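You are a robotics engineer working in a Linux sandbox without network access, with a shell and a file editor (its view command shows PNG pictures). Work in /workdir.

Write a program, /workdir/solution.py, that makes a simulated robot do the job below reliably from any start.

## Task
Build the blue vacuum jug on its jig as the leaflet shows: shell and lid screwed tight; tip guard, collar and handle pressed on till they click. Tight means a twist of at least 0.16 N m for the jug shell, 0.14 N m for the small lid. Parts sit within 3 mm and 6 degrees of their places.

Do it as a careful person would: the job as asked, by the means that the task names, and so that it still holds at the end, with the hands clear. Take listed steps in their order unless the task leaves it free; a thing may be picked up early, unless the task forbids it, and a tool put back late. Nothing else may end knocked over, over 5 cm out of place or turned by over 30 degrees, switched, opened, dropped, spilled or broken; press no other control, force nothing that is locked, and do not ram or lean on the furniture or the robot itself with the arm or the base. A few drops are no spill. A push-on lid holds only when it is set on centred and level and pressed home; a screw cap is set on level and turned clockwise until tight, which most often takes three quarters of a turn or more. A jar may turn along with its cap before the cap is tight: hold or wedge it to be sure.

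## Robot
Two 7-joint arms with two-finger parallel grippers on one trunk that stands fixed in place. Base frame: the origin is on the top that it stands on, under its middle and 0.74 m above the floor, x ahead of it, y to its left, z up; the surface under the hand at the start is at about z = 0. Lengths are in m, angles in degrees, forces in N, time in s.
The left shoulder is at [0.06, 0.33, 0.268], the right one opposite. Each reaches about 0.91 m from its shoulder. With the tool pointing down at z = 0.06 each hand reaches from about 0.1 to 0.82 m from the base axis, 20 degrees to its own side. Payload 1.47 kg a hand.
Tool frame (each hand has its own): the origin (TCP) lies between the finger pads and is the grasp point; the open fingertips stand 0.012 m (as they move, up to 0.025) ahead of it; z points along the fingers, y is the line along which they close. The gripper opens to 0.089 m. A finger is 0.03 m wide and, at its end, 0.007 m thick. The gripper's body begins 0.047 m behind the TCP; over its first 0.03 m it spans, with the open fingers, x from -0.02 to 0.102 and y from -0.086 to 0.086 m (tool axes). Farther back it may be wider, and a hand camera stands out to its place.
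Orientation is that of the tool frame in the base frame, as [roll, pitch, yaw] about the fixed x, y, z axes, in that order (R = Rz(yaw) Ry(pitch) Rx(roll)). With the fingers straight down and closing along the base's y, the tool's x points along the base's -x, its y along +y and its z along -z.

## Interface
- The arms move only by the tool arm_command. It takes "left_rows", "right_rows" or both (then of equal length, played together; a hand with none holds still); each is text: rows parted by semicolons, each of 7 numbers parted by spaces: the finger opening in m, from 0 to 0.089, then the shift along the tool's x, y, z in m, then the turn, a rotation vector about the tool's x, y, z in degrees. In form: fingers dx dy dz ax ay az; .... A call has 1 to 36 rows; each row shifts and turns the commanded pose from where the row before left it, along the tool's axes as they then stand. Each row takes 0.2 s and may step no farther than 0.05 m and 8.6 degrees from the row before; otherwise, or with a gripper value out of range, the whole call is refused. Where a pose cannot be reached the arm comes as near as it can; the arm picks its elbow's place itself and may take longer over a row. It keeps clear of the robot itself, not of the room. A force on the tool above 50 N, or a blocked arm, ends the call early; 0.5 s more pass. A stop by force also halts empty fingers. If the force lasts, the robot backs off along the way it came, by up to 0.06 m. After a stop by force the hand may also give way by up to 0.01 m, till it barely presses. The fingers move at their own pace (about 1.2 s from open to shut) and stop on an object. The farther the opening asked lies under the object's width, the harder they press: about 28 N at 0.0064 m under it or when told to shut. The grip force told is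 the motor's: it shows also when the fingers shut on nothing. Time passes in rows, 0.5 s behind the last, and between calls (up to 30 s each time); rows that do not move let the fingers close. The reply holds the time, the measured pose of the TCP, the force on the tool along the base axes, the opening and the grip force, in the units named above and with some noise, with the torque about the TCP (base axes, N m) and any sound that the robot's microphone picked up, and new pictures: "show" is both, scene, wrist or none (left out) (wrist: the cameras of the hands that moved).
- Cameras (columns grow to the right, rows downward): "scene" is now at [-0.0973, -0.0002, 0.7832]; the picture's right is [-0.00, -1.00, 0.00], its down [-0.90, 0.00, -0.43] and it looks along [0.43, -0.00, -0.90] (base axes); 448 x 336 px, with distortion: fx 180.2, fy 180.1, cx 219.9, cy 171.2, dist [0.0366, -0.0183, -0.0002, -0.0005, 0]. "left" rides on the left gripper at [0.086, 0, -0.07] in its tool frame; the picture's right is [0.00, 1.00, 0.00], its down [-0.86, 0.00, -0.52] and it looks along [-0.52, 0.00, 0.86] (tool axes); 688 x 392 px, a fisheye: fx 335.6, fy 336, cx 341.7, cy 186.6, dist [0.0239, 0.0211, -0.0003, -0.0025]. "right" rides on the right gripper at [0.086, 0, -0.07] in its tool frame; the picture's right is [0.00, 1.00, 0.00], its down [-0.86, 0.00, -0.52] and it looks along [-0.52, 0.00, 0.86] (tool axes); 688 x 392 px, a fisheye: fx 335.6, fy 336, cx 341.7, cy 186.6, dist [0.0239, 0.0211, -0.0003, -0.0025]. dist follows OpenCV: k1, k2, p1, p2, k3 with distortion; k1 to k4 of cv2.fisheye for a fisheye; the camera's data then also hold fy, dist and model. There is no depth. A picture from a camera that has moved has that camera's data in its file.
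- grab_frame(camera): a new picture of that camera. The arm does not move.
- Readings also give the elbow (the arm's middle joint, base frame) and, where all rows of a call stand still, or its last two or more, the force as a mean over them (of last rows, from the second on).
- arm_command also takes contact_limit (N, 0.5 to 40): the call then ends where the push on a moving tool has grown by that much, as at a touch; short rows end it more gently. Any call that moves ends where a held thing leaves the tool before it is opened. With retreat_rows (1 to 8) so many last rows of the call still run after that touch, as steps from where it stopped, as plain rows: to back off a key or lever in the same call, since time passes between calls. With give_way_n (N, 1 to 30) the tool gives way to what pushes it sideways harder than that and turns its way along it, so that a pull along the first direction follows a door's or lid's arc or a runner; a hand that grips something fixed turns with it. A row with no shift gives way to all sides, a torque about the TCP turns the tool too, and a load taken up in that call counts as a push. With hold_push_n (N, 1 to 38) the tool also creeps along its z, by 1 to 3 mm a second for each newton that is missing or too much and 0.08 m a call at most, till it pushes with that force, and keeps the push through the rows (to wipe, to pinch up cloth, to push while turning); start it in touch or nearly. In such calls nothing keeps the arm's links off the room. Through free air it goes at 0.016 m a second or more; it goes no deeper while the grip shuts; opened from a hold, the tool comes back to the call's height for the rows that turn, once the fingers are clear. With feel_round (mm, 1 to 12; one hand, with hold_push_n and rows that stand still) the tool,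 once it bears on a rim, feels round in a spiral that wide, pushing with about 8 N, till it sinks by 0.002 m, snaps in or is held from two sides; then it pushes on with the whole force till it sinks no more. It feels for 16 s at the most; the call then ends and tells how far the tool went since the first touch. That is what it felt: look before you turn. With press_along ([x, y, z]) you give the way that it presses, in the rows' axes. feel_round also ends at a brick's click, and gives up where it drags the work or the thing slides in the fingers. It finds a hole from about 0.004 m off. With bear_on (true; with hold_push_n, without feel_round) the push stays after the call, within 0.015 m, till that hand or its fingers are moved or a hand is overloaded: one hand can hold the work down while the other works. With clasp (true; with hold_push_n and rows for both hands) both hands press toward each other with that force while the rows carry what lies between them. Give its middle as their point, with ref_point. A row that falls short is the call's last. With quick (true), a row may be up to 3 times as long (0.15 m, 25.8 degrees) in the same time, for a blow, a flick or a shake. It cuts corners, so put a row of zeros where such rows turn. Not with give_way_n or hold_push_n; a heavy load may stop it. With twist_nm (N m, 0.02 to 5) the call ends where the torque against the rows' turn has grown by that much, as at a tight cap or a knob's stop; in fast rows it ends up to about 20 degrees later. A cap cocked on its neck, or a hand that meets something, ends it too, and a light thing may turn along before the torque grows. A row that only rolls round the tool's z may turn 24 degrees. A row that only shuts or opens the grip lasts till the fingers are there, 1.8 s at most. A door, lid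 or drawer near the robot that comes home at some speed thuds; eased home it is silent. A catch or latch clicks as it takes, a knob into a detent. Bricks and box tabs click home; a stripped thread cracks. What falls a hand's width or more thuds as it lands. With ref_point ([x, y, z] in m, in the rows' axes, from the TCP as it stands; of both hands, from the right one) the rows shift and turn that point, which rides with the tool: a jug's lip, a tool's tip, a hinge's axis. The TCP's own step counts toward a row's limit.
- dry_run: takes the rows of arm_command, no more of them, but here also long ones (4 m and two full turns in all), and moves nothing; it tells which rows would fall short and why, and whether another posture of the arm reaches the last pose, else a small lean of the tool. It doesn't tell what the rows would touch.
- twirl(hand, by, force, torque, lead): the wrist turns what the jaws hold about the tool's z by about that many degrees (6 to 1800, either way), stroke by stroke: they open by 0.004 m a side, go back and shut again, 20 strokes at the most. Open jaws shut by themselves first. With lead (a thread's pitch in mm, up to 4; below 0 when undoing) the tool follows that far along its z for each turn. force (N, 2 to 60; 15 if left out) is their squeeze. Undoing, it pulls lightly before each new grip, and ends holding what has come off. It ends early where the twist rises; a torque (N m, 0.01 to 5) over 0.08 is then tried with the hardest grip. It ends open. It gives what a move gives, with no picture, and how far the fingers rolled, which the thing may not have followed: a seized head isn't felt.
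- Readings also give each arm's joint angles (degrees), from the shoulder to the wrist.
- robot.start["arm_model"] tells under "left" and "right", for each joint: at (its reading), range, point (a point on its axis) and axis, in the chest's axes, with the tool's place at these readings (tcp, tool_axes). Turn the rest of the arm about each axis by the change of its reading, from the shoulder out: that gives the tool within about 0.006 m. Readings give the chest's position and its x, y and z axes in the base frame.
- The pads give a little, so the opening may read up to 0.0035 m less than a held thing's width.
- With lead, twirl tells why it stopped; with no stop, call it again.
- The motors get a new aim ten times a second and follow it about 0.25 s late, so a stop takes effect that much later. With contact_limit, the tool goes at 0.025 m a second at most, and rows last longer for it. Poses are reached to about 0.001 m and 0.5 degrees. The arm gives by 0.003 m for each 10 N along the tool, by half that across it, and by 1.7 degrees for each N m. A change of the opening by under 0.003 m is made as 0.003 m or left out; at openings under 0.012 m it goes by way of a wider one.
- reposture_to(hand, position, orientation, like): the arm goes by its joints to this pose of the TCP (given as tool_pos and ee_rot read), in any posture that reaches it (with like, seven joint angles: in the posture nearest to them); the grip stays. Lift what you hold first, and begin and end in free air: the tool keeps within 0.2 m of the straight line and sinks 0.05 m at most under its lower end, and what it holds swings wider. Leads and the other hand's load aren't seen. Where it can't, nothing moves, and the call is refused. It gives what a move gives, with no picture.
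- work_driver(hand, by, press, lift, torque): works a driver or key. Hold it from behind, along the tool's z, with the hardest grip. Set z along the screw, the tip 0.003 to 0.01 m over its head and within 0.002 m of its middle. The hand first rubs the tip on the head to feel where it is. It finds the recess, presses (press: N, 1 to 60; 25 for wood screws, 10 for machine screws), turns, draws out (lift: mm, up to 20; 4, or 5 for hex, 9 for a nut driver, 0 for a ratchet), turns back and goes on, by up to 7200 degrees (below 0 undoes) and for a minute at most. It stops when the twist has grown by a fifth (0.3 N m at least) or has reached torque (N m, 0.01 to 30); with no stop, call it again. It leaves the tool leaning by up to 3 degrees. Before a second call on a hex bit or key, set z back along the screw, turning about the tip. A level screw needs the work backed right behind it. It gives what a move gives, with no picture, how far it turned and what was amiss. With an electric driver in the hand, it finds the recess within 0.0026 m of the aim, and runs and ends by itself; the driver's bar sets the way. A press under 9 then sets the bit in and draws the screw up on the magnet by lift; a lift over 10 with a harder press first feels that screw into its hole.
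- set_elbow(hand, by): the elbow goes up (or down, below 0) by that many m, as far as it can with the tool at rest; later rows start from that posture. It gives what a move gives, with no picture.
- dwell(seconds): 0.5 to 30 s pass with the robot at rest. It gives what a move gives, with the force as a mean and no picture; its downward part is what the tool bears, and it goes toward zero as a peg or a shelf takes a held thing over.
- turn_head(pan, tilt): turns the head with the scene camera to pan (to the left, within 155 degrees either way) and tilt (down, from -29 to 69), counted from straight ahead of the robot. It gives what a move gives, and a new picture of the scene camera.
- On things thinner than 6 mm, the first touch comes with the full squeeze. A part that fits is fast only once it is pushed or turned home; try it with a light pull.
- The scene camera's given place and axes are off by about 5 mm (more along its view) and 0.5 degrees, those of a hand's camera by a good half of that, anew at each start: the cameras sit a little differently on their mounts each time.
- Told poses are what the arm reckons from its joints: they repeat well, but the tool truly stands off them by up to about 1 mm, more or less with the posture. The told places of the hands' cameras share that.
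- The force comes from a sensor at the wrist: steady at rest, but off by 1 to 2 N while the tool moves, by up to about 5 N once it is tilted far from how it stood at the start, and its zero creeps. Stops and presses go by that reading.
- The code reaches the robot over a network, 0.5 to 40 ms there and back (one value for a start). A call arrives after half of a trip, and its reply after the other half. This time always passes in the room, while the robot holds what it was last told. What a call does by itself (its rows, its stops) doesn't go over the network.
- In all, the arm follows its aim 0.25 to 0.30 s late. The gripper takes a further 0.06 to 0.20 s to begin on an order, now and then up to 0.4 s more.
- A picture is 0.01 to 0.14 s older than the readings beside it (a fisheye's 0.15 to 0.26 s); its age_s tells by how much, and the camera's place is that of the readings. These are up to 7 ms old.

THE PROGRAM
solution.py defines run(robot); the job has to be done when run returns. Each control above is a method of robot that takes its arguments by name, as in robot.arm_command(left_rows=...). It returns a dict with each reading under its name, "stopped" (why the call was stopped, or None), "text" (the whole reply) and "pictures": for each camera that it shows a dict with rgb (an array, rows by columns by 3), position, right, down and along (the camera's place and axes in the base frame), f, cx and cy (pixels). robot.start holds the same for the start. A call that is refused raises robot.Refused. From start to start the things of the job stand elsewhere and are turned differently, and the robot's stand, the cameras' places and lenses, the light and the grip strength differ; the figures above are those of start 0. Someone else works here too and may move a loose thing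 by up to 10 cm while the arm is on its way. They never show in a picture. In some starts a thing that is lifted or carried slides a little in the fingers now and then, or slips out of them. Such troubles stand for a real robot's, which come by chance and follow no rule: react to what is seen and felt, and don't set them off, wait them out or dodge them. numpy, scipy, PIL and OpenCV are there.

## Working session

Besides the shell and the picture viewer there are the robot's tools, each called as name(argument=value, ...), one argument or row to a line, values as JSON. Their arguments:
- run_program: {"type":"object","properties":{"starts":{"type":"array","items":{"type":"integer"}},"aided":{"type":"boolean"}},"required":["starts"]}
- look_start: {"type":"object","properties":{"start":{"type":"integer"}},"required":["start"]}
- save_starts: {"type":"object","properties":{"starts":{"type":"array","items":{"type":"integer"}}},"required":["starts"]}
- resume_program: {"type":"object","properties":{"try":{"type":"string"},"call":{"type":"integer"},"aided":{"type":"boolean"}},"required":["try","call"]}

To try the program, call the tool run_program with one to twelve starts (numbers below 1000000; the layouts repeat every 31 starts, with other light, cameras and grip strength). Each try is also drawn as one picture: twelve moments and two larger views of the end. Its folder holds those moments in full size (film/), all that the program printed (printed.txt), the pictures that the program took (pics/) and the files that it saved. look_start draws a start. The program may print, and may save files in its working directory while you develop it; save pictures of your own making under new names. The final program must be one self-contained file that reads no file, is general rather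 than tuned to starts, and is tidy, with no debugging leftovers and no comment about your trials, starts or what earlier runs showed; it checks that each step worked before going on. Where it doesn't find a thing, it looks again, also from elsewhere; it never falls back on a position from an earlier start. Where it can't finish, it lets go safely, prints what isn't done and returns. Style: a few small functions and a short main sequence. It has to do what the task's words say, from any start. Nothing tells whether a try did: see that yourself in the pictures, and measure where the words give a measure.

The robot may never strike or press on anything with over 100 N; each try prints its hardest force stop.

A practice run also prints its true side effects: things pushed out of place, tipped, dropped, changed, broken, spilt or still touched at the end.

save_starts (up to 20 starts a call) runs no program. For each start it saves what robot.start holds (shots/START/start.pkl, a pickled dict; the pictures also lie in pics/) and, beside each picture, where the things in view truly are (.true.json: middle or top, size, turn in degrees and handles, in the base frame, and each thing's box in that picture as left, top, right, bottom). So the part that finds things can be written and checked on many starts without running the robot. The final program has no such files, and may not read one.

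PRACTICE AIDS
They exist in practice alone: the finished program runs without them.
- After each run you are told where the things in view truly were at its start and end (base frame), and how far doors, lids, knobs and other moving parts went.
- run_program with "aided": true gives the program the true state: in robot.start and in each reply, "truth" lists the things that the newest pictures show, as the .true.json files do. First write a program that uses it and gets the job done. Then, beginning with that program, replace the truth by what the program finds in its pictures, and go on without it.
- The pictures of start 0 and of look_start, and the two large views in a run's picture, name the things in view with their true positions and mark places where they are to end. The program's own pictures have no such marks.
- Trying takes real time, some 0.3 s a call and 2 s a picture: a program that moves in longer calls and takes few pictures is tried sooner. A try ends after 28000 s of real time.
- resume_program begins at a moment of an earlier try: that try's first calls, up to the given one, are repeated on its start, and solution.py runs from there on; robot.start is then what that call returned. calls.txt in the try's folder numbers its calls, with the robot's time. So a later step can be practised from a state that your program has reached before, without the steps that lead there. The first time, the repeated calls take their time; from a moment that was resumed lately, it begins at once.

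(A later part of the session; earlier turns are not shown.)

```bash
cd /workdir && cat src/3_vision.py; cat dev/t67.py
```

```text
# ---------------------------------------------------------------- seeing

TINT_AXES = np.array([[1 / 3, -1, -0.5], [1 / 3, 0, 1], [1 / 3, 1, -0.5]])


def sample(image, pixels):
    if not pixels.size:
        return np.zeros(pixels.shape[:-1] + image.shape[2:])
    grid = pixels.astype(np.float32).reshape(-1, pixels.shape[-2], 2)
    return cv2.remap(image, grid, None, cv2.INTER_LINEAR).reshape(pixels.shape[:-1] + image.shape[2:])


def square(reach, step):
    """Level shifts that fill a square."""
    steps = np.arange(-math.ceil(reach / step), math.ceil(reach / step) + 1) * step
    return np.array(list(itertools.product(steps, steps, [0])))


def bench_grid(spans, level, cell):
    x, y = (np.arange(low, high, cell) for low, high in spans)
    return np.stack(np.broadcast_arrays(x[:, None], y, level), -1)


def edge_field(tone, floor):
    """Per pixel: the edge's direction as a doubled-angle vector of length 0 to 1, and its contrast."""
    smooth = cv2.GaussianBlur(tone, (0, 0), 0.7)
    gx, gy = cv2.Sobel(smooth, -1, 1, 0) / 8, cv2.Sobel(smooth, -1, 0, 1) / 8
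    power = (gx * gx + gy * gy).sum(2)
    scale = power + max(floor ** 2, 6 * np.median(power[power > 0]))
    return np.dstack([(gx * gx - gy * gy).sum(2) / scale, 2 * (gx * gy).sum(2) / scale, np.sqrt(power)])


def adjust(misfit, count):
    """Robust least squares for `count` unknowns, each in units of its expected spread around zero."""
    x = np.zeros(count)
    for scale in (20, 5, 2, 1, 0.5, 0.5, 0.5):
        errors = misfit(x)
        J = np.array([misfit(x + 0.01 * step) - errors for step in np.eye(count)]) / 0.01
        weighted = J / (1 + (errors / scale) ** 2)
        x -= np.linalg.solve(weighted @ J.T + np.eye(count), weighted @ errors + x)
    return x


class View:
    """A hand camera's picture, with the camera's pose and the solids that are in its way."""

    def __init__(self, picture, mount, blinds):
        axes = np.array([picture[name] for name in ("right", "down", "along")]).T
        self.told = Pose(picture["position"], Rotation.from_matrix(axes).as_matrix())
        self.pose, self.blinds = self.told @ mount, blinds
        self.focal, self.middle = np.array([picture["f"], picture["fy"]]), np.array([picture["cx"], picture["cy"]])
        self.lens = [*picture["dist"][::-1], 1]
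        self.tone = np.log(picture["rgb"].astype(np.float32) + 15)
        self.field = edge_field(self.tone, 0.025)
        self.free = np.pad(np.ones(np.array(self.tone.shape[:2]) - 8, np.float32), 4)

    def project(self, points, camera=None):
        local = (points - (camera or self.pose).p) @ (camera or self.pose).R
        off = norm(local[..., :2]) + 1e-9
        angle = np.arctan2(off, local[..., 2])
        bent = angle * np.polyval(self.lens, np.minimum(angle, 1.3) ** 2)
        return local[..., :2] * (bent / off)[..., None] * self.focal + self.middle

    def covers(self, pixels):
        return sample(self.free, pixels) > 0.5

    def claim(self, shape, pose):
        """Leave the pixels of a known thing out of all later searches."""
        for hull in shape.hulls:
            corners = cv2.convexHull(np.clip(self.project(pose.apply(hull)), -1e4, 1e4).round().astype(np.int32))
            cv2.fillConvexPoly(self.free, corners, 0)
            cv2.polylines(self.free, [corners], True, 0, 2)

    def discount(self, shape, pose):
        """Leave just the edges of a known thing out, for something may lie on it."""
        points, directions, _ = self.outline(shape, pose)
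        ends = self.project(points[:, None] + [[-1.7 * MM], [1.7 * MM]] * directions[:, None])
        cv2.polylines(self.free, list(ends.round().astype(np.int32)), False, 0, 4)

    def trace(self, points, directions):
        """The pixels of edge points, and the edges' normals in the picture."""
        pixels = self.project(points)
        along = self.project(points + MM * directions) - pixels
        return pixels, along[..., ::-1] * [1, -1] / norm(along)[..., None]

    def outline(self, shape, pose):
        """Points and directions of the shape's edges that this picture should show, and what share of all they are."""
        points, directions = shape.edges(pose.inverse().apply(self.pose.p))
        points, directions = pose.apply(points), directions @ pose.R.T
        facing = ~hidden(points, self.pose.p, [shape.at(pose)])
        shown = facing & self.covers(self.project(points)) & ~hidden(points, self.pose.p, self.blinds)
        return points[shown], directions[shown], shown.sum() / max(facing.sum(), 1)

    def evidence(self, pixels, normals):
        """How clearly an edge with the given normal runs through each pixel (-1 to 1), and its contrast."""
        field_here = sample(self.field, pixels)
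        nx, ny = normals[..., 0], normals[..., 1]
        return field_here[..., 0] * (nx * nx - ny * ny) + field_here[..., 1] * 2 * nx * ny, field_here[..., 2]

    def match(self, pixels, normals, reach):
        """For each pixel, how far along its normal the nearest edge lies (nan beyond `reach`)."""
        offsets = np.arange(-reach - 0.5, reach + 0.6, 0.5)
        clear, contrast = self.evidence(pixels[:, None] + offsets[:, None] * normals[:, None], normals[:, None])
        before, here, after = contrast[:, :-2], contrast[:, 1:-1], contrast[:, 2:]
        peak = (here > before) & (here >= after) & (clear[:, 1:-1] > 0.3)
        exact = offsets[1:-1] + 0.25 * (before - after) / np.minimum(before - 2 * here + after, -1e-9)
        nearest = np.where(peak, abs(exact), np.inf).argmin(1)
        return np.where(peak.any(1), exact[np.arange(len(pixels)), nearest], np.nan)

    def misfit(self, shape, pose, reach):
        """A function that tells how far the edges seen lie from the shape's, for another pose of it or the camera."""
        points, directions, _ = self.outline(shape, pose)
        pixels, normals = self.trace(points, directions)
        seen = pixels + self.match(pixels, normals, reach)[:, None] * normals
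        points, normals, seen = (a[np.isfinite(seen[:, 0])] for a in (pose.inverse().apply(points), normals, seen))
        return lambda other, camera=None: ((self.project(other.apply(points), camera) - seen) * normals).sum(1)

    def agreement(self, shape, pose, sight=0.25):
        """The share of the shape's edges that the picture shows in place; nan if under `sight` of them are in view."""
        points, directions, shown = self.outline(shape, pose)
        return (abs(self.match(*self.trace(points, directions), 1.5)) < 1).mean() if shown > sight else math.nan

    def support(self, shape, pose, shifts):
        """For each shift of the pose, how clearly the picture has edges where the shape's would be."""
        points, directions, _ = self.outline(shape, pose)
        return self.evidence(*self.trace(points + shifts[:, None], directions))[0].sum(1) / max(len(points), 1)

    def fit(self, shape, pose, play, frame=None):
        """Fit the pose to the nearest edges; `play` is how far it may shift along and turn about the frame's axes."""
        frame = frame or Pose(pose.p)
        local = frame.inverse() @ pose

        def moved(x):
            return frame @ nudged(Pose([0, 0, 0]), play * x) @ local

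        for reach in (3, 2, 1.5):
            misfit = self.misfit(shape, pose, reach)
            pose = moved(adjust(lambda x: misfit(moved(x)), 6))
        return pose

    @cached_property
    def gaps(self):
        """For each of twelve directions, how far each pixel is from an edge that runs that way; nan if not free."""
        plain = [np.uint8(self.field[..., :2] @ way[:2] * self.free < 0.6) for way in circle(1, 0, 12)]
        return np.where(self.free, [cv2.distanceTransform(mask, cv2.DIST_L2, 3) for mask in plain], np.nan)

    def likeness(self, shape, middles, turns, slack):
        """For many poses at once, how much of the shape's edges lies within about `slack` of the picture's."""
        picks, counts = shape.aspects
        eyes = np.einsum("nij,ni->nj", turns, self.pose.p - middles)
        sides = (eyes @ shape.SIDES.T).argmax(1)
        points, directions = (picks[sides] @ turns.transpose(0, 2, 1)[:, None]).transpose(1, 0, 2, 3)
        pixels, normals = self.trace(points + middles[:, None], directions)
        ways = np.round(np.arctan2(normals[..., 1], normals[..., 0]) * 12 / math.pi).astype(int) % 12
        x, y = np.clip(pixels + 0.5, 0, np.array(self.free.shape[::-1]) - 1).astype(int).transpose(2, 0, 1)
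        far = self.gaps[ways, y, x] * (norm(eyes) / self.focal[0] / slack)[:, None]
        return np.nan_to_num(1 / (1 + far * far) - 0.3).mean(1) * np.sqrt(counts[sides] / counts.max())

    def locate(self, thing, pose, reach, spins=None):
        """The pose of a thing at rest within `reach` of the given one and turned from it by about one of the spins."""
        level = pose.tilt < 8 or (pose.tilt > 172 and len(thing.headings) == 1)
        spins = spins or (thing.headings if level else NEARLY)
        pixel = norm(thing.middle(pose) - self.pose.p) / self.focal[0]
        pose = slide(thing.shape, [pose], square(reach, pixel), [self])
        pose = slide(thing.shape, [pose.spun(s, thing.middle(pose)) for s in spins], square(5 * pixel, pixel), [self])
        return self.fit(thing.shape, pose, np.array([3 * MM, 3 * MM, 0.3 * MM, 0, 0, 3 * (len(spins) > 1)]))

    def plan(self, level, cell):
        """The picture laid onto the level plane at that height: cell centres, log colours and what is in sight."""
        coarse = bench_grid(BENCH, level, 0.012)
        shown = self.covers(self.project(coarse))
        shown[shown] = ~hidden(coarse[shown], self.pose.p, self.blinds)
        covered = np.vstack([coarse[shown], self.pose.p])[:, :2]
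        places = bench_grid(np.array([covered.min(0) - 0.012, covered.max(0) + 0.012]).T, level, cell)
        pixels = self.project(places)
        clear = self.covers(pixels) & (sample(np.float32(shown), (places[..., 1::-1] - BENCH[::-1, 0]) / 0.012) > 0)
        blur = 0.4 * cell * self.focal[0] / (self.pose.p[2] - level)
        return places, sample(cv2.GaussianBlur(self.tone, (0, 0), blur), pixels), clear

    @cached_property
    def bench_tone(self):
        _, tones, clear = self.plan(0, 0.01)
        return np.median(tones[clear], 0)

    def guesses(self, thing, rest, tint):
        """(score, pose) for the places where the thing, resting that way, matches the picture in outline and tint."""
        eye = rest.inverse().apply(3 * UP)
        points, directions = thing.shape.edges(eye)
        shown = ~hidden(points, eye, [thing.shape.distance]) & (abs(directions @ rest.R[2]) < 0.7)
        points, directions = rest.apply(points[shown]), directions[shown] @ rest.R.T
        level = np.percentile(points[:, 2], 70 - rest.tilt / 3)
        near = abs(points[:, 2] - level) < 0.012 + rest.tilt / 5000
        middle = (points[near].min(0) + points[near].max(0)) / 2 * [1, 1, 0] * (rest.tilt > 0)
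        points, directions = points[near] - middle, directions[near]
        size = np.median(norm(points[:, :2]))
        headings = ANY_WAY[::2] if rest.tilt else [0] if len(thing.shape.section) else thing.headings
        cell = max(0.0015, size / (12 if len(headings) > 1 else 20))
        places, tones, clear = self.plan(level, cell)
        edges = cv2.split(edge_field(tones, 0.04) * clear[..., None])
        half = int(norm(points[:, :2]).max() / cell) + 2
        spins, maps = [turn("z", degrees) for degrees in headings], []
        for spin in spins:
            dx, dy = spin[:2] @ directions.T
            kernels = np.zeros((2 * half + 1, 2 * half + 1, 2), np.float32)
            np.add.at(kernels, tuple(np.round(spin[:2] @ points.T / cell).astype(int) + half),
                      np.column_stack([dx * dx - dy * dy, -2 * dx * dy]) / len(points))
            maps.append(sum(cv2.filter2D(edges[k], -1, kernels[..., k]) for k in (0, 1)))
        tints = (cv2.GaussianBlur(tones, (0, 0), 0.5 * size / cell) - self.bench_tone) @ TINT_AXES
        unlike = np.maximum(0, abs(tints - tint) - np.array([0.3, 0.06, 0.03]) * thing.sheen) @ [0.5, 2, 4]
        scores, found = np.max(maps, 0) - unlike, []
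        for _ in range(3):
            best = np.unravel_index(scores.argmax(), scores.shape)
            spin = spins[np.argmax([m[best] for m in maps])]
            found.append((scores[best], Pose(places[best] * [1, 1, 0] - spin @ middle, spin) @ rest))
            scores[norm(places - places[best]) < 0.025] = -1
        return found


class Sighting:
    """Stands in for a shape, with just the edges that one picture showed of it, and just where it showed them.
    Long edges are thinned out, so that no direction outweighs the others."""

    def __init__(self, view, shape, pose):
        points, directions, _ = view.outline(shape, pose)
        pixels, normals = view.trace(points, directions)
        across = np.cross(points - view.pose.p, directions) / 100
        share = view.match(pixels, normals, 3) / ((view.project(points + across) - pixels) * normals).sum(1)
        points = pose.inverse().apply(points + share[:, None] * across)
        ways = np.round(np.arctan2(*normals.T) * 4 / math.pi) % 4
        groups = [np.flatnonzero(np.isfinite(share) & (ways == way)) for way in range(4)]
        most = max(16, np.sort([len(group) for group in groups])[2])
        picks = np.concatenate([group[::math.ceil(len(group) / most) or 1] for group in groups])
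        self.seen = np.array([points, directions @ pose.R])[:, picks]

    def edges(self, eye):
        return self.seen

    def at(self, pose):
        return lambda points: np.ones(len(points))

    def turned(self, view, pose):
        """The pose, turned about its own axis if the edges that do not run round that axis clearly call for it."""
        outward = abs(self.seen.prod(0)[:, :2].sum(1)) > 0.3 * norm(self.seen[0, :, :2])
        points, directions = self.seen[:, outward]
        poses = [pose @ Pose(R=turn("z", angle / 2)) for angle in range(-24, 25)]
        scores = [view.evidence(*view.trace(each.apply(points), directions @ each.R.T))[0].sum() for each in poses]
        return poses[np.argmax(scores)] if max(scores) - scores[24] > 0.15 * max(len(points), 10) else pose


def slide(shape, poses, shifts, views):
    """The one of the poses, moved by the one of the shifts, that lays the shape's edges best on the pictures'."""
    scores = np.array([sum(view.support(shape, pose, shifts) for view in views) for pose in poses])
    index, shift = np.unravel_index(scores.argmax(), scores.shape)
    return poses[index].shifted(shifts[shift]) if scores.max() > 0 else poses[0]


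def confirm(thing, pose, views):
    """How well the views agree on a thing near that pose (nan unless two cover it), and its pose in the best one."""
    poses = [view.locate(thing, pose, 0.010) for view in views]
    shares = np.array([view.agreement(thing.shape, seen) for view, seen in zip(views, poses)])
    weights = np.isfinite(shares) / norm([view.pose.p - pose.p for view in views]) ** 3
    if np.count_nonzero(weights) < 2:
        return math.nan, pose
    return np.nansum(shares * weights) / weights.sum(), poses[np.nanargmax(shares * weights)]


def find(thing, views, hints=()):
    """The pose of a thing on the bench if the views agree on it, else None. `hints` are poses worth a try."""
    guesses = [(score, pose, view) for view in views for rest, tint in ((Pose([0, 0, 0]), thing.tint), *thing.tumbled)
               for score, pose in view.guesses(thing, rest, tint) if score > 0.35]
    guesses = sorted(guesses, key=lambda guess: -guess[0])[:8] + [(0.6, h, view) for h in hints for view in views]
    best, found = 0, None
    for score, pose, view in guesses:
        if score / 2 + 1 < best or (found and norm(pose.p - found.p) < 0.008):
            continue
        pose = view.locate(thing, pose, 0.004 + thing.shape.radius / 6)
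        if view.agreement(thing.shape, pose) > 0.8 * thing.least(pose):
            share, pose = confirm(thing, pose, views)
            if share > thing.least(pose) and score / 2 + share > best:
                best, found = score / 2 + share, pose
    return found


def scatter(thing, low, high, count, rng):
    """Middles and orientations for a thing whose lowest point is somewhere in a box, most of them much like a rest."""
    def shaken(turns):
        return Rotation.from_rotvec(rng.normal(0, 0.2, (len(turns), 3))).as_matrix() @ turns

    pool = Rotation.random(1200, rng).as_matrix()
    for start in range(0, 1200, 100):
        other = shaken(pool[start:])
        lower = thing.shape.depth(other) < thing.shape.depth(pool[start:])
        pool[start:][lower] = other[lower]
    pool[::8] = np.eye(3)
    picks, places = rng.integers(1200, size=count), rng.uniform(low, high, (count, 3))
    places[::2, 2] = low[2]
    spins = Rotation.from_rotvec(np.outer(rng.uniform(0, 2 * math.pi, count), UP)).as_matrix()
    return places + np.outer(thing.shape.depth(pool)[picks], UP), spins @ pool[picks]


def hunt(thing, views, low, high):
    """The likeliest poses of a thing that may lie any way up in a box: random ones, bettered in ever smaller steps."""
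    def score(middles, turns, slack):
        return sum(view.likeness(shape, middles, turns, max(slack * size, 0.6 * MM)) for view in views)

    shape, rng = thing.shape, np.random.default_rng(0)
    size = np.median(norm(np.vstack(shape.hulls) - shape.middle))
    batches = [scatter(thing, low, high, 5000, rng) for _ in range(4 + int(np.prod((high - low)[:2]) / size ** 2 / 40))]
    scores = np.concatenate([score(*batch, 0.2) for batch in batches])
    middles, turns = (np.concatenate(part) for part in zip(*batches))
    for count, spread in zip(np.geomspace(400, 6, 24).astype(int), np.geomspace(0.2, 0.03, 24)):
        order = np.argsort(-scores)[:5000]
        kinds = np.round(np.hstack([middles / size, turns[:, :, 2]])[order] * 2)
        best = order[np.sort(np.unique(kinds, axis=0, return_index=True)[1])[:count]]
        steps = rng.normal(0, spread, (len(best), 2000 // count, 6)) * (np.arange(2000 // count) > 0)[:, None]
        middles = (middles[best, None] + 0.7 * size * steps[..., :3]).reshape(-1, 3)
        turns = Rotation.from_rotvec(steps[..., 3:].reshape(-1, 3)).as_matrix() @ turns[best].repeat(2000 // count, 0)
        middles[:, 2] = np.maximum(middles[:, 2], shape.depth(turns))
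        scores = score(middles, turns, spread)
        keep = scores.reshape(len(best), -1).argmax(1) + np.arange(len(best)) * (2000 // count)
        middles, turns, scores = middles[keep], turns[keep], scores[keep]
    return [Pose(middle - R @ shape.middle, R) for middle, R in zip(middles, turns)]


def fit_all(shape, pose, views):
    """Fit all six freedoms of the pose to the nearest edges in all views."""
    def moved(x):
        return nudged(pose @ Pose(shape.middle), x * [2 * MM, 2 * MM, 2 * MM, 3, 3, 3]) @ Pose(-shape.middle)

    for reach in (3, 2, 1.5):
        misfits = [view.misfit(shape, pose, reach) for view in views]
        pose = moved(adjust(lambda x: np.concatenate([misfit(moved(x)) for misfit in misfits]), 6))
    return pose


def agreed(thing, pose, views):
    """How far the views, on the whole, show the thing's edges in place."""
    shares = np.array([view.agreement(thing.shape, pose, 0.15) for view in views])
    return shares[np.isfinite(shares)].mean() if np.isfinite(shares).any() else 0


def too_blue(thing, pose, views):
    """Whether the pictures are bluer than the thing could be, along a quarter of where its core would lie."""
    radius, height, most = thing.core
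    points, blues = pose.apply(circle(radius, height, 36) * MM), []
    for view in views:
        tones = sample(view.tone, view.project(points[~hidden(points, view.pose.p, view.blinds)]))
        blues += list((tones - view.bench_tone) @ TINT_AXES[:, 1])
    return bool(blues) and np.percentile(blues, 75) > most


def rating(thing, pose, views, solids):
    """The likeness of the thing at that pose; nothing if it would stand in a solid, or colour or edges do not fit."""
    points = pose.apply(np.vstack(thing.shape.hulls))
    if np.percentile(np.min([solid(points) for solid in solids], 0), 5) < -2.5 * MM:
        return 0
    if thing.core and too_blue(thing, pose, views):
        return 0
    likeness = np.mean([view.likeness(thing.shape, thing.middle(pose)[None], pose.R[None], 0.8 * MM) for view in views])
    return likeness * (agreed(thing, pose, views) > 0.4)


def calibrate(views, jig):
    """The camera's offset on its mount and the jig's pose, from one hand's views of the jig."""
    def state(x):
        return (nudged(Pose([0, 0, 0]), x[:6] * [3 * MM, 3 * MM, 5 * MM, 0.3, 0.3, 0.3]),
                nudged(jig, x[6:] * [5 * MM, 5 * MM, 0.5 * MM, 0.1, 0.1, 1]))

    def errors(x):
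        mount, pose = state(x)
        return np.concatenate([misfit(pose, view.told @ mount) for misfit, view in zip(misfits, views)])

    loose = np.array([3 * MM, 3 * MM, 6 * MM, 0.5, 0.5, 1])
    poses = [view.fit(JIG.shape, view.locate(JIG, jig, 0.014, range(-3, 4)), loose) for view in views]
    misfits = [view.misfit(JIG.shape, pose, 1.5) for view, pose in zip(views, poses)]
    for reach in (3, 2, 1.5):
        mount, pose = state(adjust(errors, 12))
        for view in views:
            view.pose = view.told @ mount
        misfits = [view.misfit(JIG.shape, pose, reach) for view in views]
    if not np.nanmedian([view.agreement(JIG.shape, pose) for view in views]) > 0.4:
        raise Trouble("the pictures of the jig do not agree with each other")
    return mount, Pose(pose.p * [1, 1, 0], turn("z", pose.yaw))
from lk import *
import json,glob
from PIL import Image
def view(D,f,mount=Pose(),bl=()):
    p=json.load(open(f'{D}{f}.json')); p['rgb']=np.array(Image.open(f'{D}{f}.png').convert('RGB'))
    V=View(p,mount,[]); tool=V.told@CAMERA.inverse(); V.blinds=[hand_shape(OPEN).at(tool),*bl]; V.rgb=p['rgb']; V.tool=tool; return V
if __name__=='__main__':
  ims=[]
  for run,jy,fs in (('093_start426',.11,('542_right','590_left','624_left','652_left','684_left')),('090_start423',.11,('553_left','604_left','635_right','662_right','708_right')),('090_start417',.11,('577_right','626_left','661_right','686_left','738_left'))):
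    D=f'/workdir/runs/{run}/pics/'; jig=Pose([.28,jy,0])
    for i,f in enumerate(fs):
        V=view(D,f); th=COLLAR if i==0 else HANDLE; seat=STEP_OF[th].seats(jig)[0]
        c=V.project(jig.apply([[0,0.015,0.14]]))[0]; s=1.6;N=340
        im=cv2.warpAffine(V.rgb,np.array([[s,0,N/2-s*c[0]],[0,s,N/2-s*c[1]]]),(N,N),flags=cv2.INTER_CUBIC)
        for t in (COLLAR,HANDLE)[:1+(i>0)]:
            pts,nr=V.trace(*V.outline(t.shape,STEP_OF[t].seats(jig)[0])[:2])
            for p in (pts-c)*s+N/2: cv2.circle(im,(int(p[0]),int(p[1])),0,(0,255,0),-1)
        cv2.putText(im,run[-3:]+' '+f,(5,20),0,.6,(255,255,0),2); ims.append(im)
  show(ims,5)
```

```bash
cd /workdir && cat dev/sub.py dev/harness.py dev/wrapper.py dev/lk.py && ls runs/093_start426 runs/091_start417 | head -80 && cat src/1_geometry.py | sed -n 1,110p
```

```text
def sub(f,a,b):
    f=f if '/' in f else [p for p in __import__('glob').glob('/workdir/src/'+f+'*')][0]
    s=open(f).read(); assert s.count(a)==1,(f,a,s.count(a)); open(f,'w').write(s.replace(a,b))
"""dev wrapper: logs calls, keeps pictures and states"""
import sys,os,pickle,time,traceback,functools
sys.path.insert(0,'/workdir/dev')
import jug
from jug import *
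np.set_printoptions(precision=4,suppress=True,linewidth=200)
HAND=['left']; T0=time.time(); N=[0]; PICS=[]; TRUTH={}
NM={CAP:'small base cap',GUARD:'tip guard',CUSHION:'rubber cushion',LINER:'glass liner',GASKET:'neck gasket',SHELL:'jug shell',RING:'trim ring',COLLAR:'spout collar',STRAINER:'short strainer',LID:'small lid',HANDLE:'jug handle'}
ALL={t.name:t for t in [*SEARCH_ORDER,HANDLE]}
def log(*a): print(f'{N[0]:3d} {time.time()-T0:4.0f}s',*a,file=open('log.txt','a'))
TROUBLES=[]; LIMIT=[8]
def _print(*a):
    log('PRINT',*a); print(*a)
    if 'moving' not in a[0] and 'giving' not in a[0] and ':' in a[0]: TROUBLES.append(a[0])
    if 'not found' in a[0] or TROUBLES.count(a[0])>=3 or len(TROUBLES)>LIMIT[0]: raise SystemError('dev abort')
jug.print=_print
def fmt(p): return 'None' if p is None else f'{(p.p*1000).round(1)} t{p.tilt:.1f} y{p.yaw:.1f}'
def vs(th,p):
    t=TRUTH.get(NM.get(th))
    if t is None or p is None: return ''
    c=np.array(t['centre']); m=th.middle(p)
    if th is HANDLE: m=p.apply([0,0,0.0645])
    return f"| err {((m-c)*1000).round(1)} truth t{t['tilt']} y{t['yaw']}"
_call=Cell.call
def call(s,name,**kw):
    try: r=_call(s,name,**kw)
    except s.robot.Refused as e: log('   REFUSED',name,kw.get('position'),np.round(kw.get('like',0)),e); raise
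    N[0]+=1
    h=HAND[0]=kw.get('hand') or ('left' if 'left_rows' in kw else 'right' if 'right_rows' in kw else HAND[0])
    extra=[l for l in r['text'].split('\n') if not l.startswith(('t:','left','right','chest','head','stops so'))]
    rows=kw.get(h+'_rows','')
    log('   .',name[:3],h[0],rows.count(';')+1,{k:v for k,v in kw.items() if not k.endswith('rows') and k not in('like','position','orientation','hand')} or '',r.get('t'),r.get(h+'_tool_pos'),r.get(h+'_ee_rot'),'q7',r[h+'_joint angles'][6],'F',r.get(h+'_force'),'M',r.get(h+'_moment'),'w',r.get(h+'_grip_width'),r.get(h+'_gripper_force'),extra or '')
    if r.get('pictures'):
        TRUTH.clear(); TRUTH.update({t['name']:t for t in r.get('truth') or []})
        p=dict(r['pictures'][h]); p['rgb']=cv2.imencode('.png',p['rgb'])[1]; a=s.arms[h=='right']
        os.makedirs('looks',exist_ok=True)
        pickle.dump(dict(pic=p,truth=dict(TRUTH),side=h,width=a.width,tool=a.pose,mount=a.mount,where={k.name:v for k,v in s.where.items()},load=a.load and (a.load.part.name,a.load.pose,a.load.sighting),built=[t.name for t in s.built],by=next(f.name for f in traceback.extract_stack()[::-1] if f.name not in('call','follow','wait','look'))),open(f'looks/{N[0]:04d}.pkl','wb'))
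    return r
Cell.call=call
SHARES=[]
_ag=View.agreement
def ag(s,*a,**k):
    r=_ag(s,*a,**k); SHARES.append(round(float(r),2)); return r
View.agreement=ag
def wrap_(owner,name,after):
    f=getattr(owner,name)
    @functools.wraps(f)
    def g(*a,**k):
        SHARES.clear(); t=time.time()
        try: r=f(*a,**k)
        except Trouble as e: log(name,'TROUBLE',e,SHARES[-4:]); raise
        log(name,after(r,*a,**k)); return r
    setattr(owner,name,g)
wrap_(jug,'find',lambda r,th,v,h=():f'{th.name} n={len(v)} {fmt(r)} {[(round(float(d[0]),2),round(float(d[1]),2)) for d in jug.DEBUG]}' if hasattr(jug,'DEBUG') else f'{th.name} n={len(v)} {fmt(r)}')
wrap_(jug,'calibrate',lambda r,v,j:f'n={len(v)} {fmt(r[0])} jig {fmt(r[1])} {SHARES[-4:]}')
wrap_(jug,'close_look',lambda r,c,a,p,*x:f'{p.name} {SHARES} {fmt(c.where.get(p))} {vs(p,c.where.get(p))}')
_rl=jug.refit_load
def rl(arm,view):
    b=arm.load.pose; SHARES.clear()
    try: return _rl(arm,view)
    finally:
        pt=arm.load.part; log('refit',pt.name,SHARES,'moved',((pt.middle(arm.load.pose)-pt.middle(b))*1000).round(1),Rotation.from_matrix(arm.load.pose.R@b.R.T).as_rotvec(degrees=True).round(1),vs(pt,arm.load_pose))
jug.refit_load=rl
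wrap_(jug,'line_up',lambda r,c,a,s,seat:f'{SHARES[-1:]} {fmt(r)} shift {((r.p-seat.p)*1000).round(1)}')
wrap_(jug,'watch_handle',lambda r,c,a:f'{SHARES} {fmt(a.load_pose)} {vs(HANDLE,a.load_pose)}')
wrap_(jug,'lower',lambda r,a,*x,**k:f'{r*1000:.1f}')
_fit=jug.fit_all; LAST=[None]
def fit(*a,**k): LAST[0]=_fit(*a,**k); return LAST[0]
jug.fit_all=fit
RATED=[]
_rt=jug.rating
def rt(*a): r=_rt(*a); RATED.append(round(float(r),2)); return r
jug.rating=rt
def scanned(r,c,th,m,h,hints):
    x=sorted(RATED)[::-1][:4]; RATED.clear(); return f'{th.name} at {m.round(2)} h{h[0]} {x} {fmt(r[1])} {vs(th,r[1])}'
wrap_(Cell,'scan',scanned)
wrap_(Cell,'recover',lambda r,c,th,*a:f'{th.name} {fmt(c.where[th])}')
wrap_(jug,'inspect',lambda r,c,a,s,seat:f'{s.part.name} {r} {SHARES} {fmt(seat.inverse()@LAST[0])} {vs(s.part,LAST[0])}')
wrap_(jug,'restage',lambda r,c,s:f'{s.part.name} {r} {fmt(c.where.get(s.part))}')
_take=jug.take
def take(c,ch):
    a,l,q=ch[0]; log('take',l.part.name,a.side,'lean',round(180-l.pose.tilt),'rest',round(l.rest.tilt),round(l.rest.p[2]*1000),'cost',round(l.cost,1),q.round()); return _take(c,ch)
jug.take=take
def state(c): return dict(where={k.name:v for k,v in c.where.items()},built=[t.name for t in c.built],mounts=[a.mount for a in c.arms],n=N[0],model=c.robot.start['arm_model'],chest=c.robot.start['chest position'])
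_install=jug.install
def install(c,step):
    log('=== STEP',step.part.name); pickle.dump(state(c),open(f'state_{N[0]}.pkl','wb'))
    return _install(c,step)
jug.install=install
class RB:
    def __init__(s,robot,S): s._r=robot; s.start={**robot.start,'arm_model':S['model'],'chest position':S['chest']}
    def __getattr__(s,n): return getattr(s._r,n)
def resume(robot,path,lost={}):
    S=pickle.load(open(path,'rb')); N[0]=S['n']
    def ready(c):
        c.where={ALL[k]:v for k,v in S['where'].items()}; c.built=[ALL[k] for k in S['built']]; c.missing=set()
        for a,m in zip(c.arms,S['mounts']): a.mount=m; a.opening=a.width
        for k,p in lost.items(): c.where[ALL[k]]=Pose(p); c.lose(ALL[k])
    Cell.get_ready=ready; inst=jug.install
    jug.install=lambda c,s: None if s.part in c.built else inst(c,s)
    go(RB(robot,S))
def go(robot):
    try: jug.run(robot)
    except Exception as e: log(traceback.format_exc()); print('EXC',repr(e)[:200])
    log('END')
import sys; sys.path.insert(0,'/workdir/dev')
import harness
def run(robot): harness.go(robot)
"""view the looks saved by the harness"""
import sys,pickle,glob,os
sys.path.insert(0,'/workdir/dev')
import jug
from jug import *
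import base
np.set_printoptions(precision=4,suppress=True,linewidth=170)
ALL={t.name:t for t in [*SEARCH_ORDER,HANDLE]}
def load(run,n):
    d=glob.glob(f'/workdir/runs/{run}*')[0]
    L=pickle.load(open(f'{d}/looks/{n:04d}.pkl','rb')); p=dict(L['pic']); p['rgb']=cv2.imdecode(p['rgb'],1)
    V=View(p,L['mount'],[hand_shape(L['width']).at(L['tool'])]); V.rgb=p['rgb']; V.L=L; V.tool=L['tool']; return V
def overlay(V,shape,pose,n=450,pad=1.15,gain=1.3,dots=True):
    pts,nr=V.trace(*V.outline(shape,pose)[:2]); allp=V.project(pose.apply(shape.edges(pose.inverse().apply(V.pose.p))[0]))
    lo,hi=allp.min(0),allp.max(0); m=(lo+hi)/2; s=n/((hi-lo).max()*pad+6)
    im=cv2.warpAffine(V.rgb,np.array([[s,0,n/2-s*m[0]],[0,s,n/2-s*m[1]]]),(n,n),flags=cv2.INTER_CUBIC); im=(255*(im/255.)**(1/gain)).astype(np.uint8)
    if len(pts) and dots:
        o=V.match(pts,nr,1.5)
        for p,k in zip((pts-m)*s+n/2,o): cv2.circle(im,(int(round(p[0])),int(round(p[1]))),1,(0,255,0) if abs(k)<1 else (255,0,255),-1)
    return im
def show(ims,n=3,f='m1'): base.save(f'/workdir/{f}.png',base.grid(ims,n))
def tpose(V,name,th):
    t=V.L['truth'][name]; return Pose(np.array(t['centre'])-th.shape.height/2*UP)
def masked(run,n):
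    V=load(run,n); W={ALL[k]:v for k,v in V.L['where'].items()}; built=[ALL[k] for k in V.L.get('built',[])]
    c=Cell.__new__(Cell); c.where=W; c.built=built
    c.arms=[type('X',(),dict(shoulder=np.array([0.06,s,0.268]))) for s in (.33,-.33)]
    V.blinds+=c.blinds(); V.claim(hand_shape(V.L['width']),V.tool)
    return c.mask(V),c
def looks(run,a,b): return [n for n in sorted(int(f[:4]) for f in os.listdir(glob.glob(f'/workdir/runs/{run}*')[0]+'/looks')) if a<n<=b]
def full(V,shape=None,pose=None,s=0.6):
    im=(V.rgb*(0.45+0.55*V.free[...,None])).astype(np.uint8).copy()
    if shape is not None:
        pts,nr=V.trace(*V.outline(shape,pose)[:2])
        if len(pts):
            for p,k in zip(pts,V.match(pts,nr,1.5)): cv2.circle(im,(int(round(p[0])),int(round(p[1]))),0,(0,255,0) if abs(k)<1 else (255,0,255),-1)
    return cv2.resize(im,None,fx=s,fy=s,interpolation=cv2.INTER_AREA)
runs/091_start417:
calls.txt
film
film.png
log.txt
looks
pics
printed.txt
solution.py
state_206.pkl
state_253.pkl
state_293.pkl
state_324.pkl
state_354.pkl
state_438.pkl
state_474.pkl
state_518.pkl
state_565.pkl
state_595.pkl
state_88.pkl

runs/093_start426:
calls.txt
film
film.png
pics
printed.txt
solution.py
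"""Builds the blue vacuum jug on its jig, in the leaflet's order.

The hand cameras find the things by fitting their known edges to the pictures. Each part is then taken, lined up above
the jug, and set on, pressed till it clicks or screwed till it is tight. After a trouble the hands are cleared, what is
in doubt is looked for again, and the step is tried anew. `run`, at the end, is the main sequence."""
import contextlib
import itertools
import math
import warnings
from dataclasses import dataclass, field, replace
from functools import cached_property

import cv2
import numpy as np
from scipy.interpolate import PchipInterpolator
from scipy.sparse.csgraph import dijkstra
from scipy.spatial.transform import Rotation

warnings.filterwarnings("ignore", "Gimbal lock")

MM = 0.001
UP = np.array([0.0, 0.0, 1.0])
OPEN = 0.089
BENCH = np.array([(-0.04, 0.68), (-0.72, 0.84)])


class Trouble(Exception):
    """A step did not work out; the message says what was seen or felt."""


# ---------------------------------------------------------------- geometry

def turn(axis, degrees):
    return Rotation.from_euler(axis, degrees, degrees=True).as_matrix()


def tool_down(yaw, lean=0.0):
    """Fingers down, camera toward `yaw`; with `lean` the fingers point away from the camera's side."""
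    return turn("z", yaw) @ turn("y", lean) @ np.diag([1.0, -1.0, -1.0])


def heading(vector):
    return math.degrees(math.atan2(vector[1], vector[0]))


def wrap(degrees):
    return (degrees + 180.0) % 360.0 - 180.0


def norm(vectors):
    vectors = np.asarray(vectors, float)
    return np.sqrt(np.einsum("...i,...i", vectors, vectors))


@dataclass
class Pose:
    p: np.ndarray = (0, 0, 0)
    R: np.ndarray = field(default_factory=lambda: np.eye(3))

    def __post_init__(self):
        self.p = np.array(self.p, float)

    def __matmul__(self, other):
        return Pose(self.p + self.R @ other.p, self.R @ other.R)

    def inverse(self):
        return Pose(-self.R.T @ self.p, self.R.T)

    def apply(self, points):
        return np.asarray(points) @ self.R.T + self.p

    def shifted(self, by):
        return Pose(self.p + by, self.R)

    def backed(self, by):
        return self.shifted(-by * self.R[:, 2])

    def spun(self, degrees, about):
        """Turned about the vertical through the point `about`."""
        spin = turn("z", degrees)
        return Pose(about + spin @ (self.p - about), spin @ self.R)

    @property
    def yaw(self):
        return heading(self.R[:, 0])

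    @property
    def angle(self):
        return math.degrees(Rotation.from_matrix(self.R).magnitude())

    @property
    def tilt(self):
        return math.degrees(math.acos(np.clip(self.R[2, 2], -1, 1)))


def cylinder(pose, radius, low, high):
    """Distance function of a cylinder along the z axis of `pose`."""
    def distance(points):
        local = (points - pose.p) @ pose.R
        side = np.hypot(local[..., 0], local[..., 1]) - radius
        end = np.maximum(low - local[..., 2], local[..., 2] - high)
        return np.where((side > 0) & (end > 0), np.hypot(side, end), np.maximum(side, end))
    return distance


def polyhedron(pose, faces):
    """Distance function of the solid behind faces given as (normal x, y, z, offset)."""
    faces = np.array(faces, float)
    return lambda points: ((points - pose.p) @ pose.R @ faces[:, :3].T - faces[:, 3]).max(-1)
```

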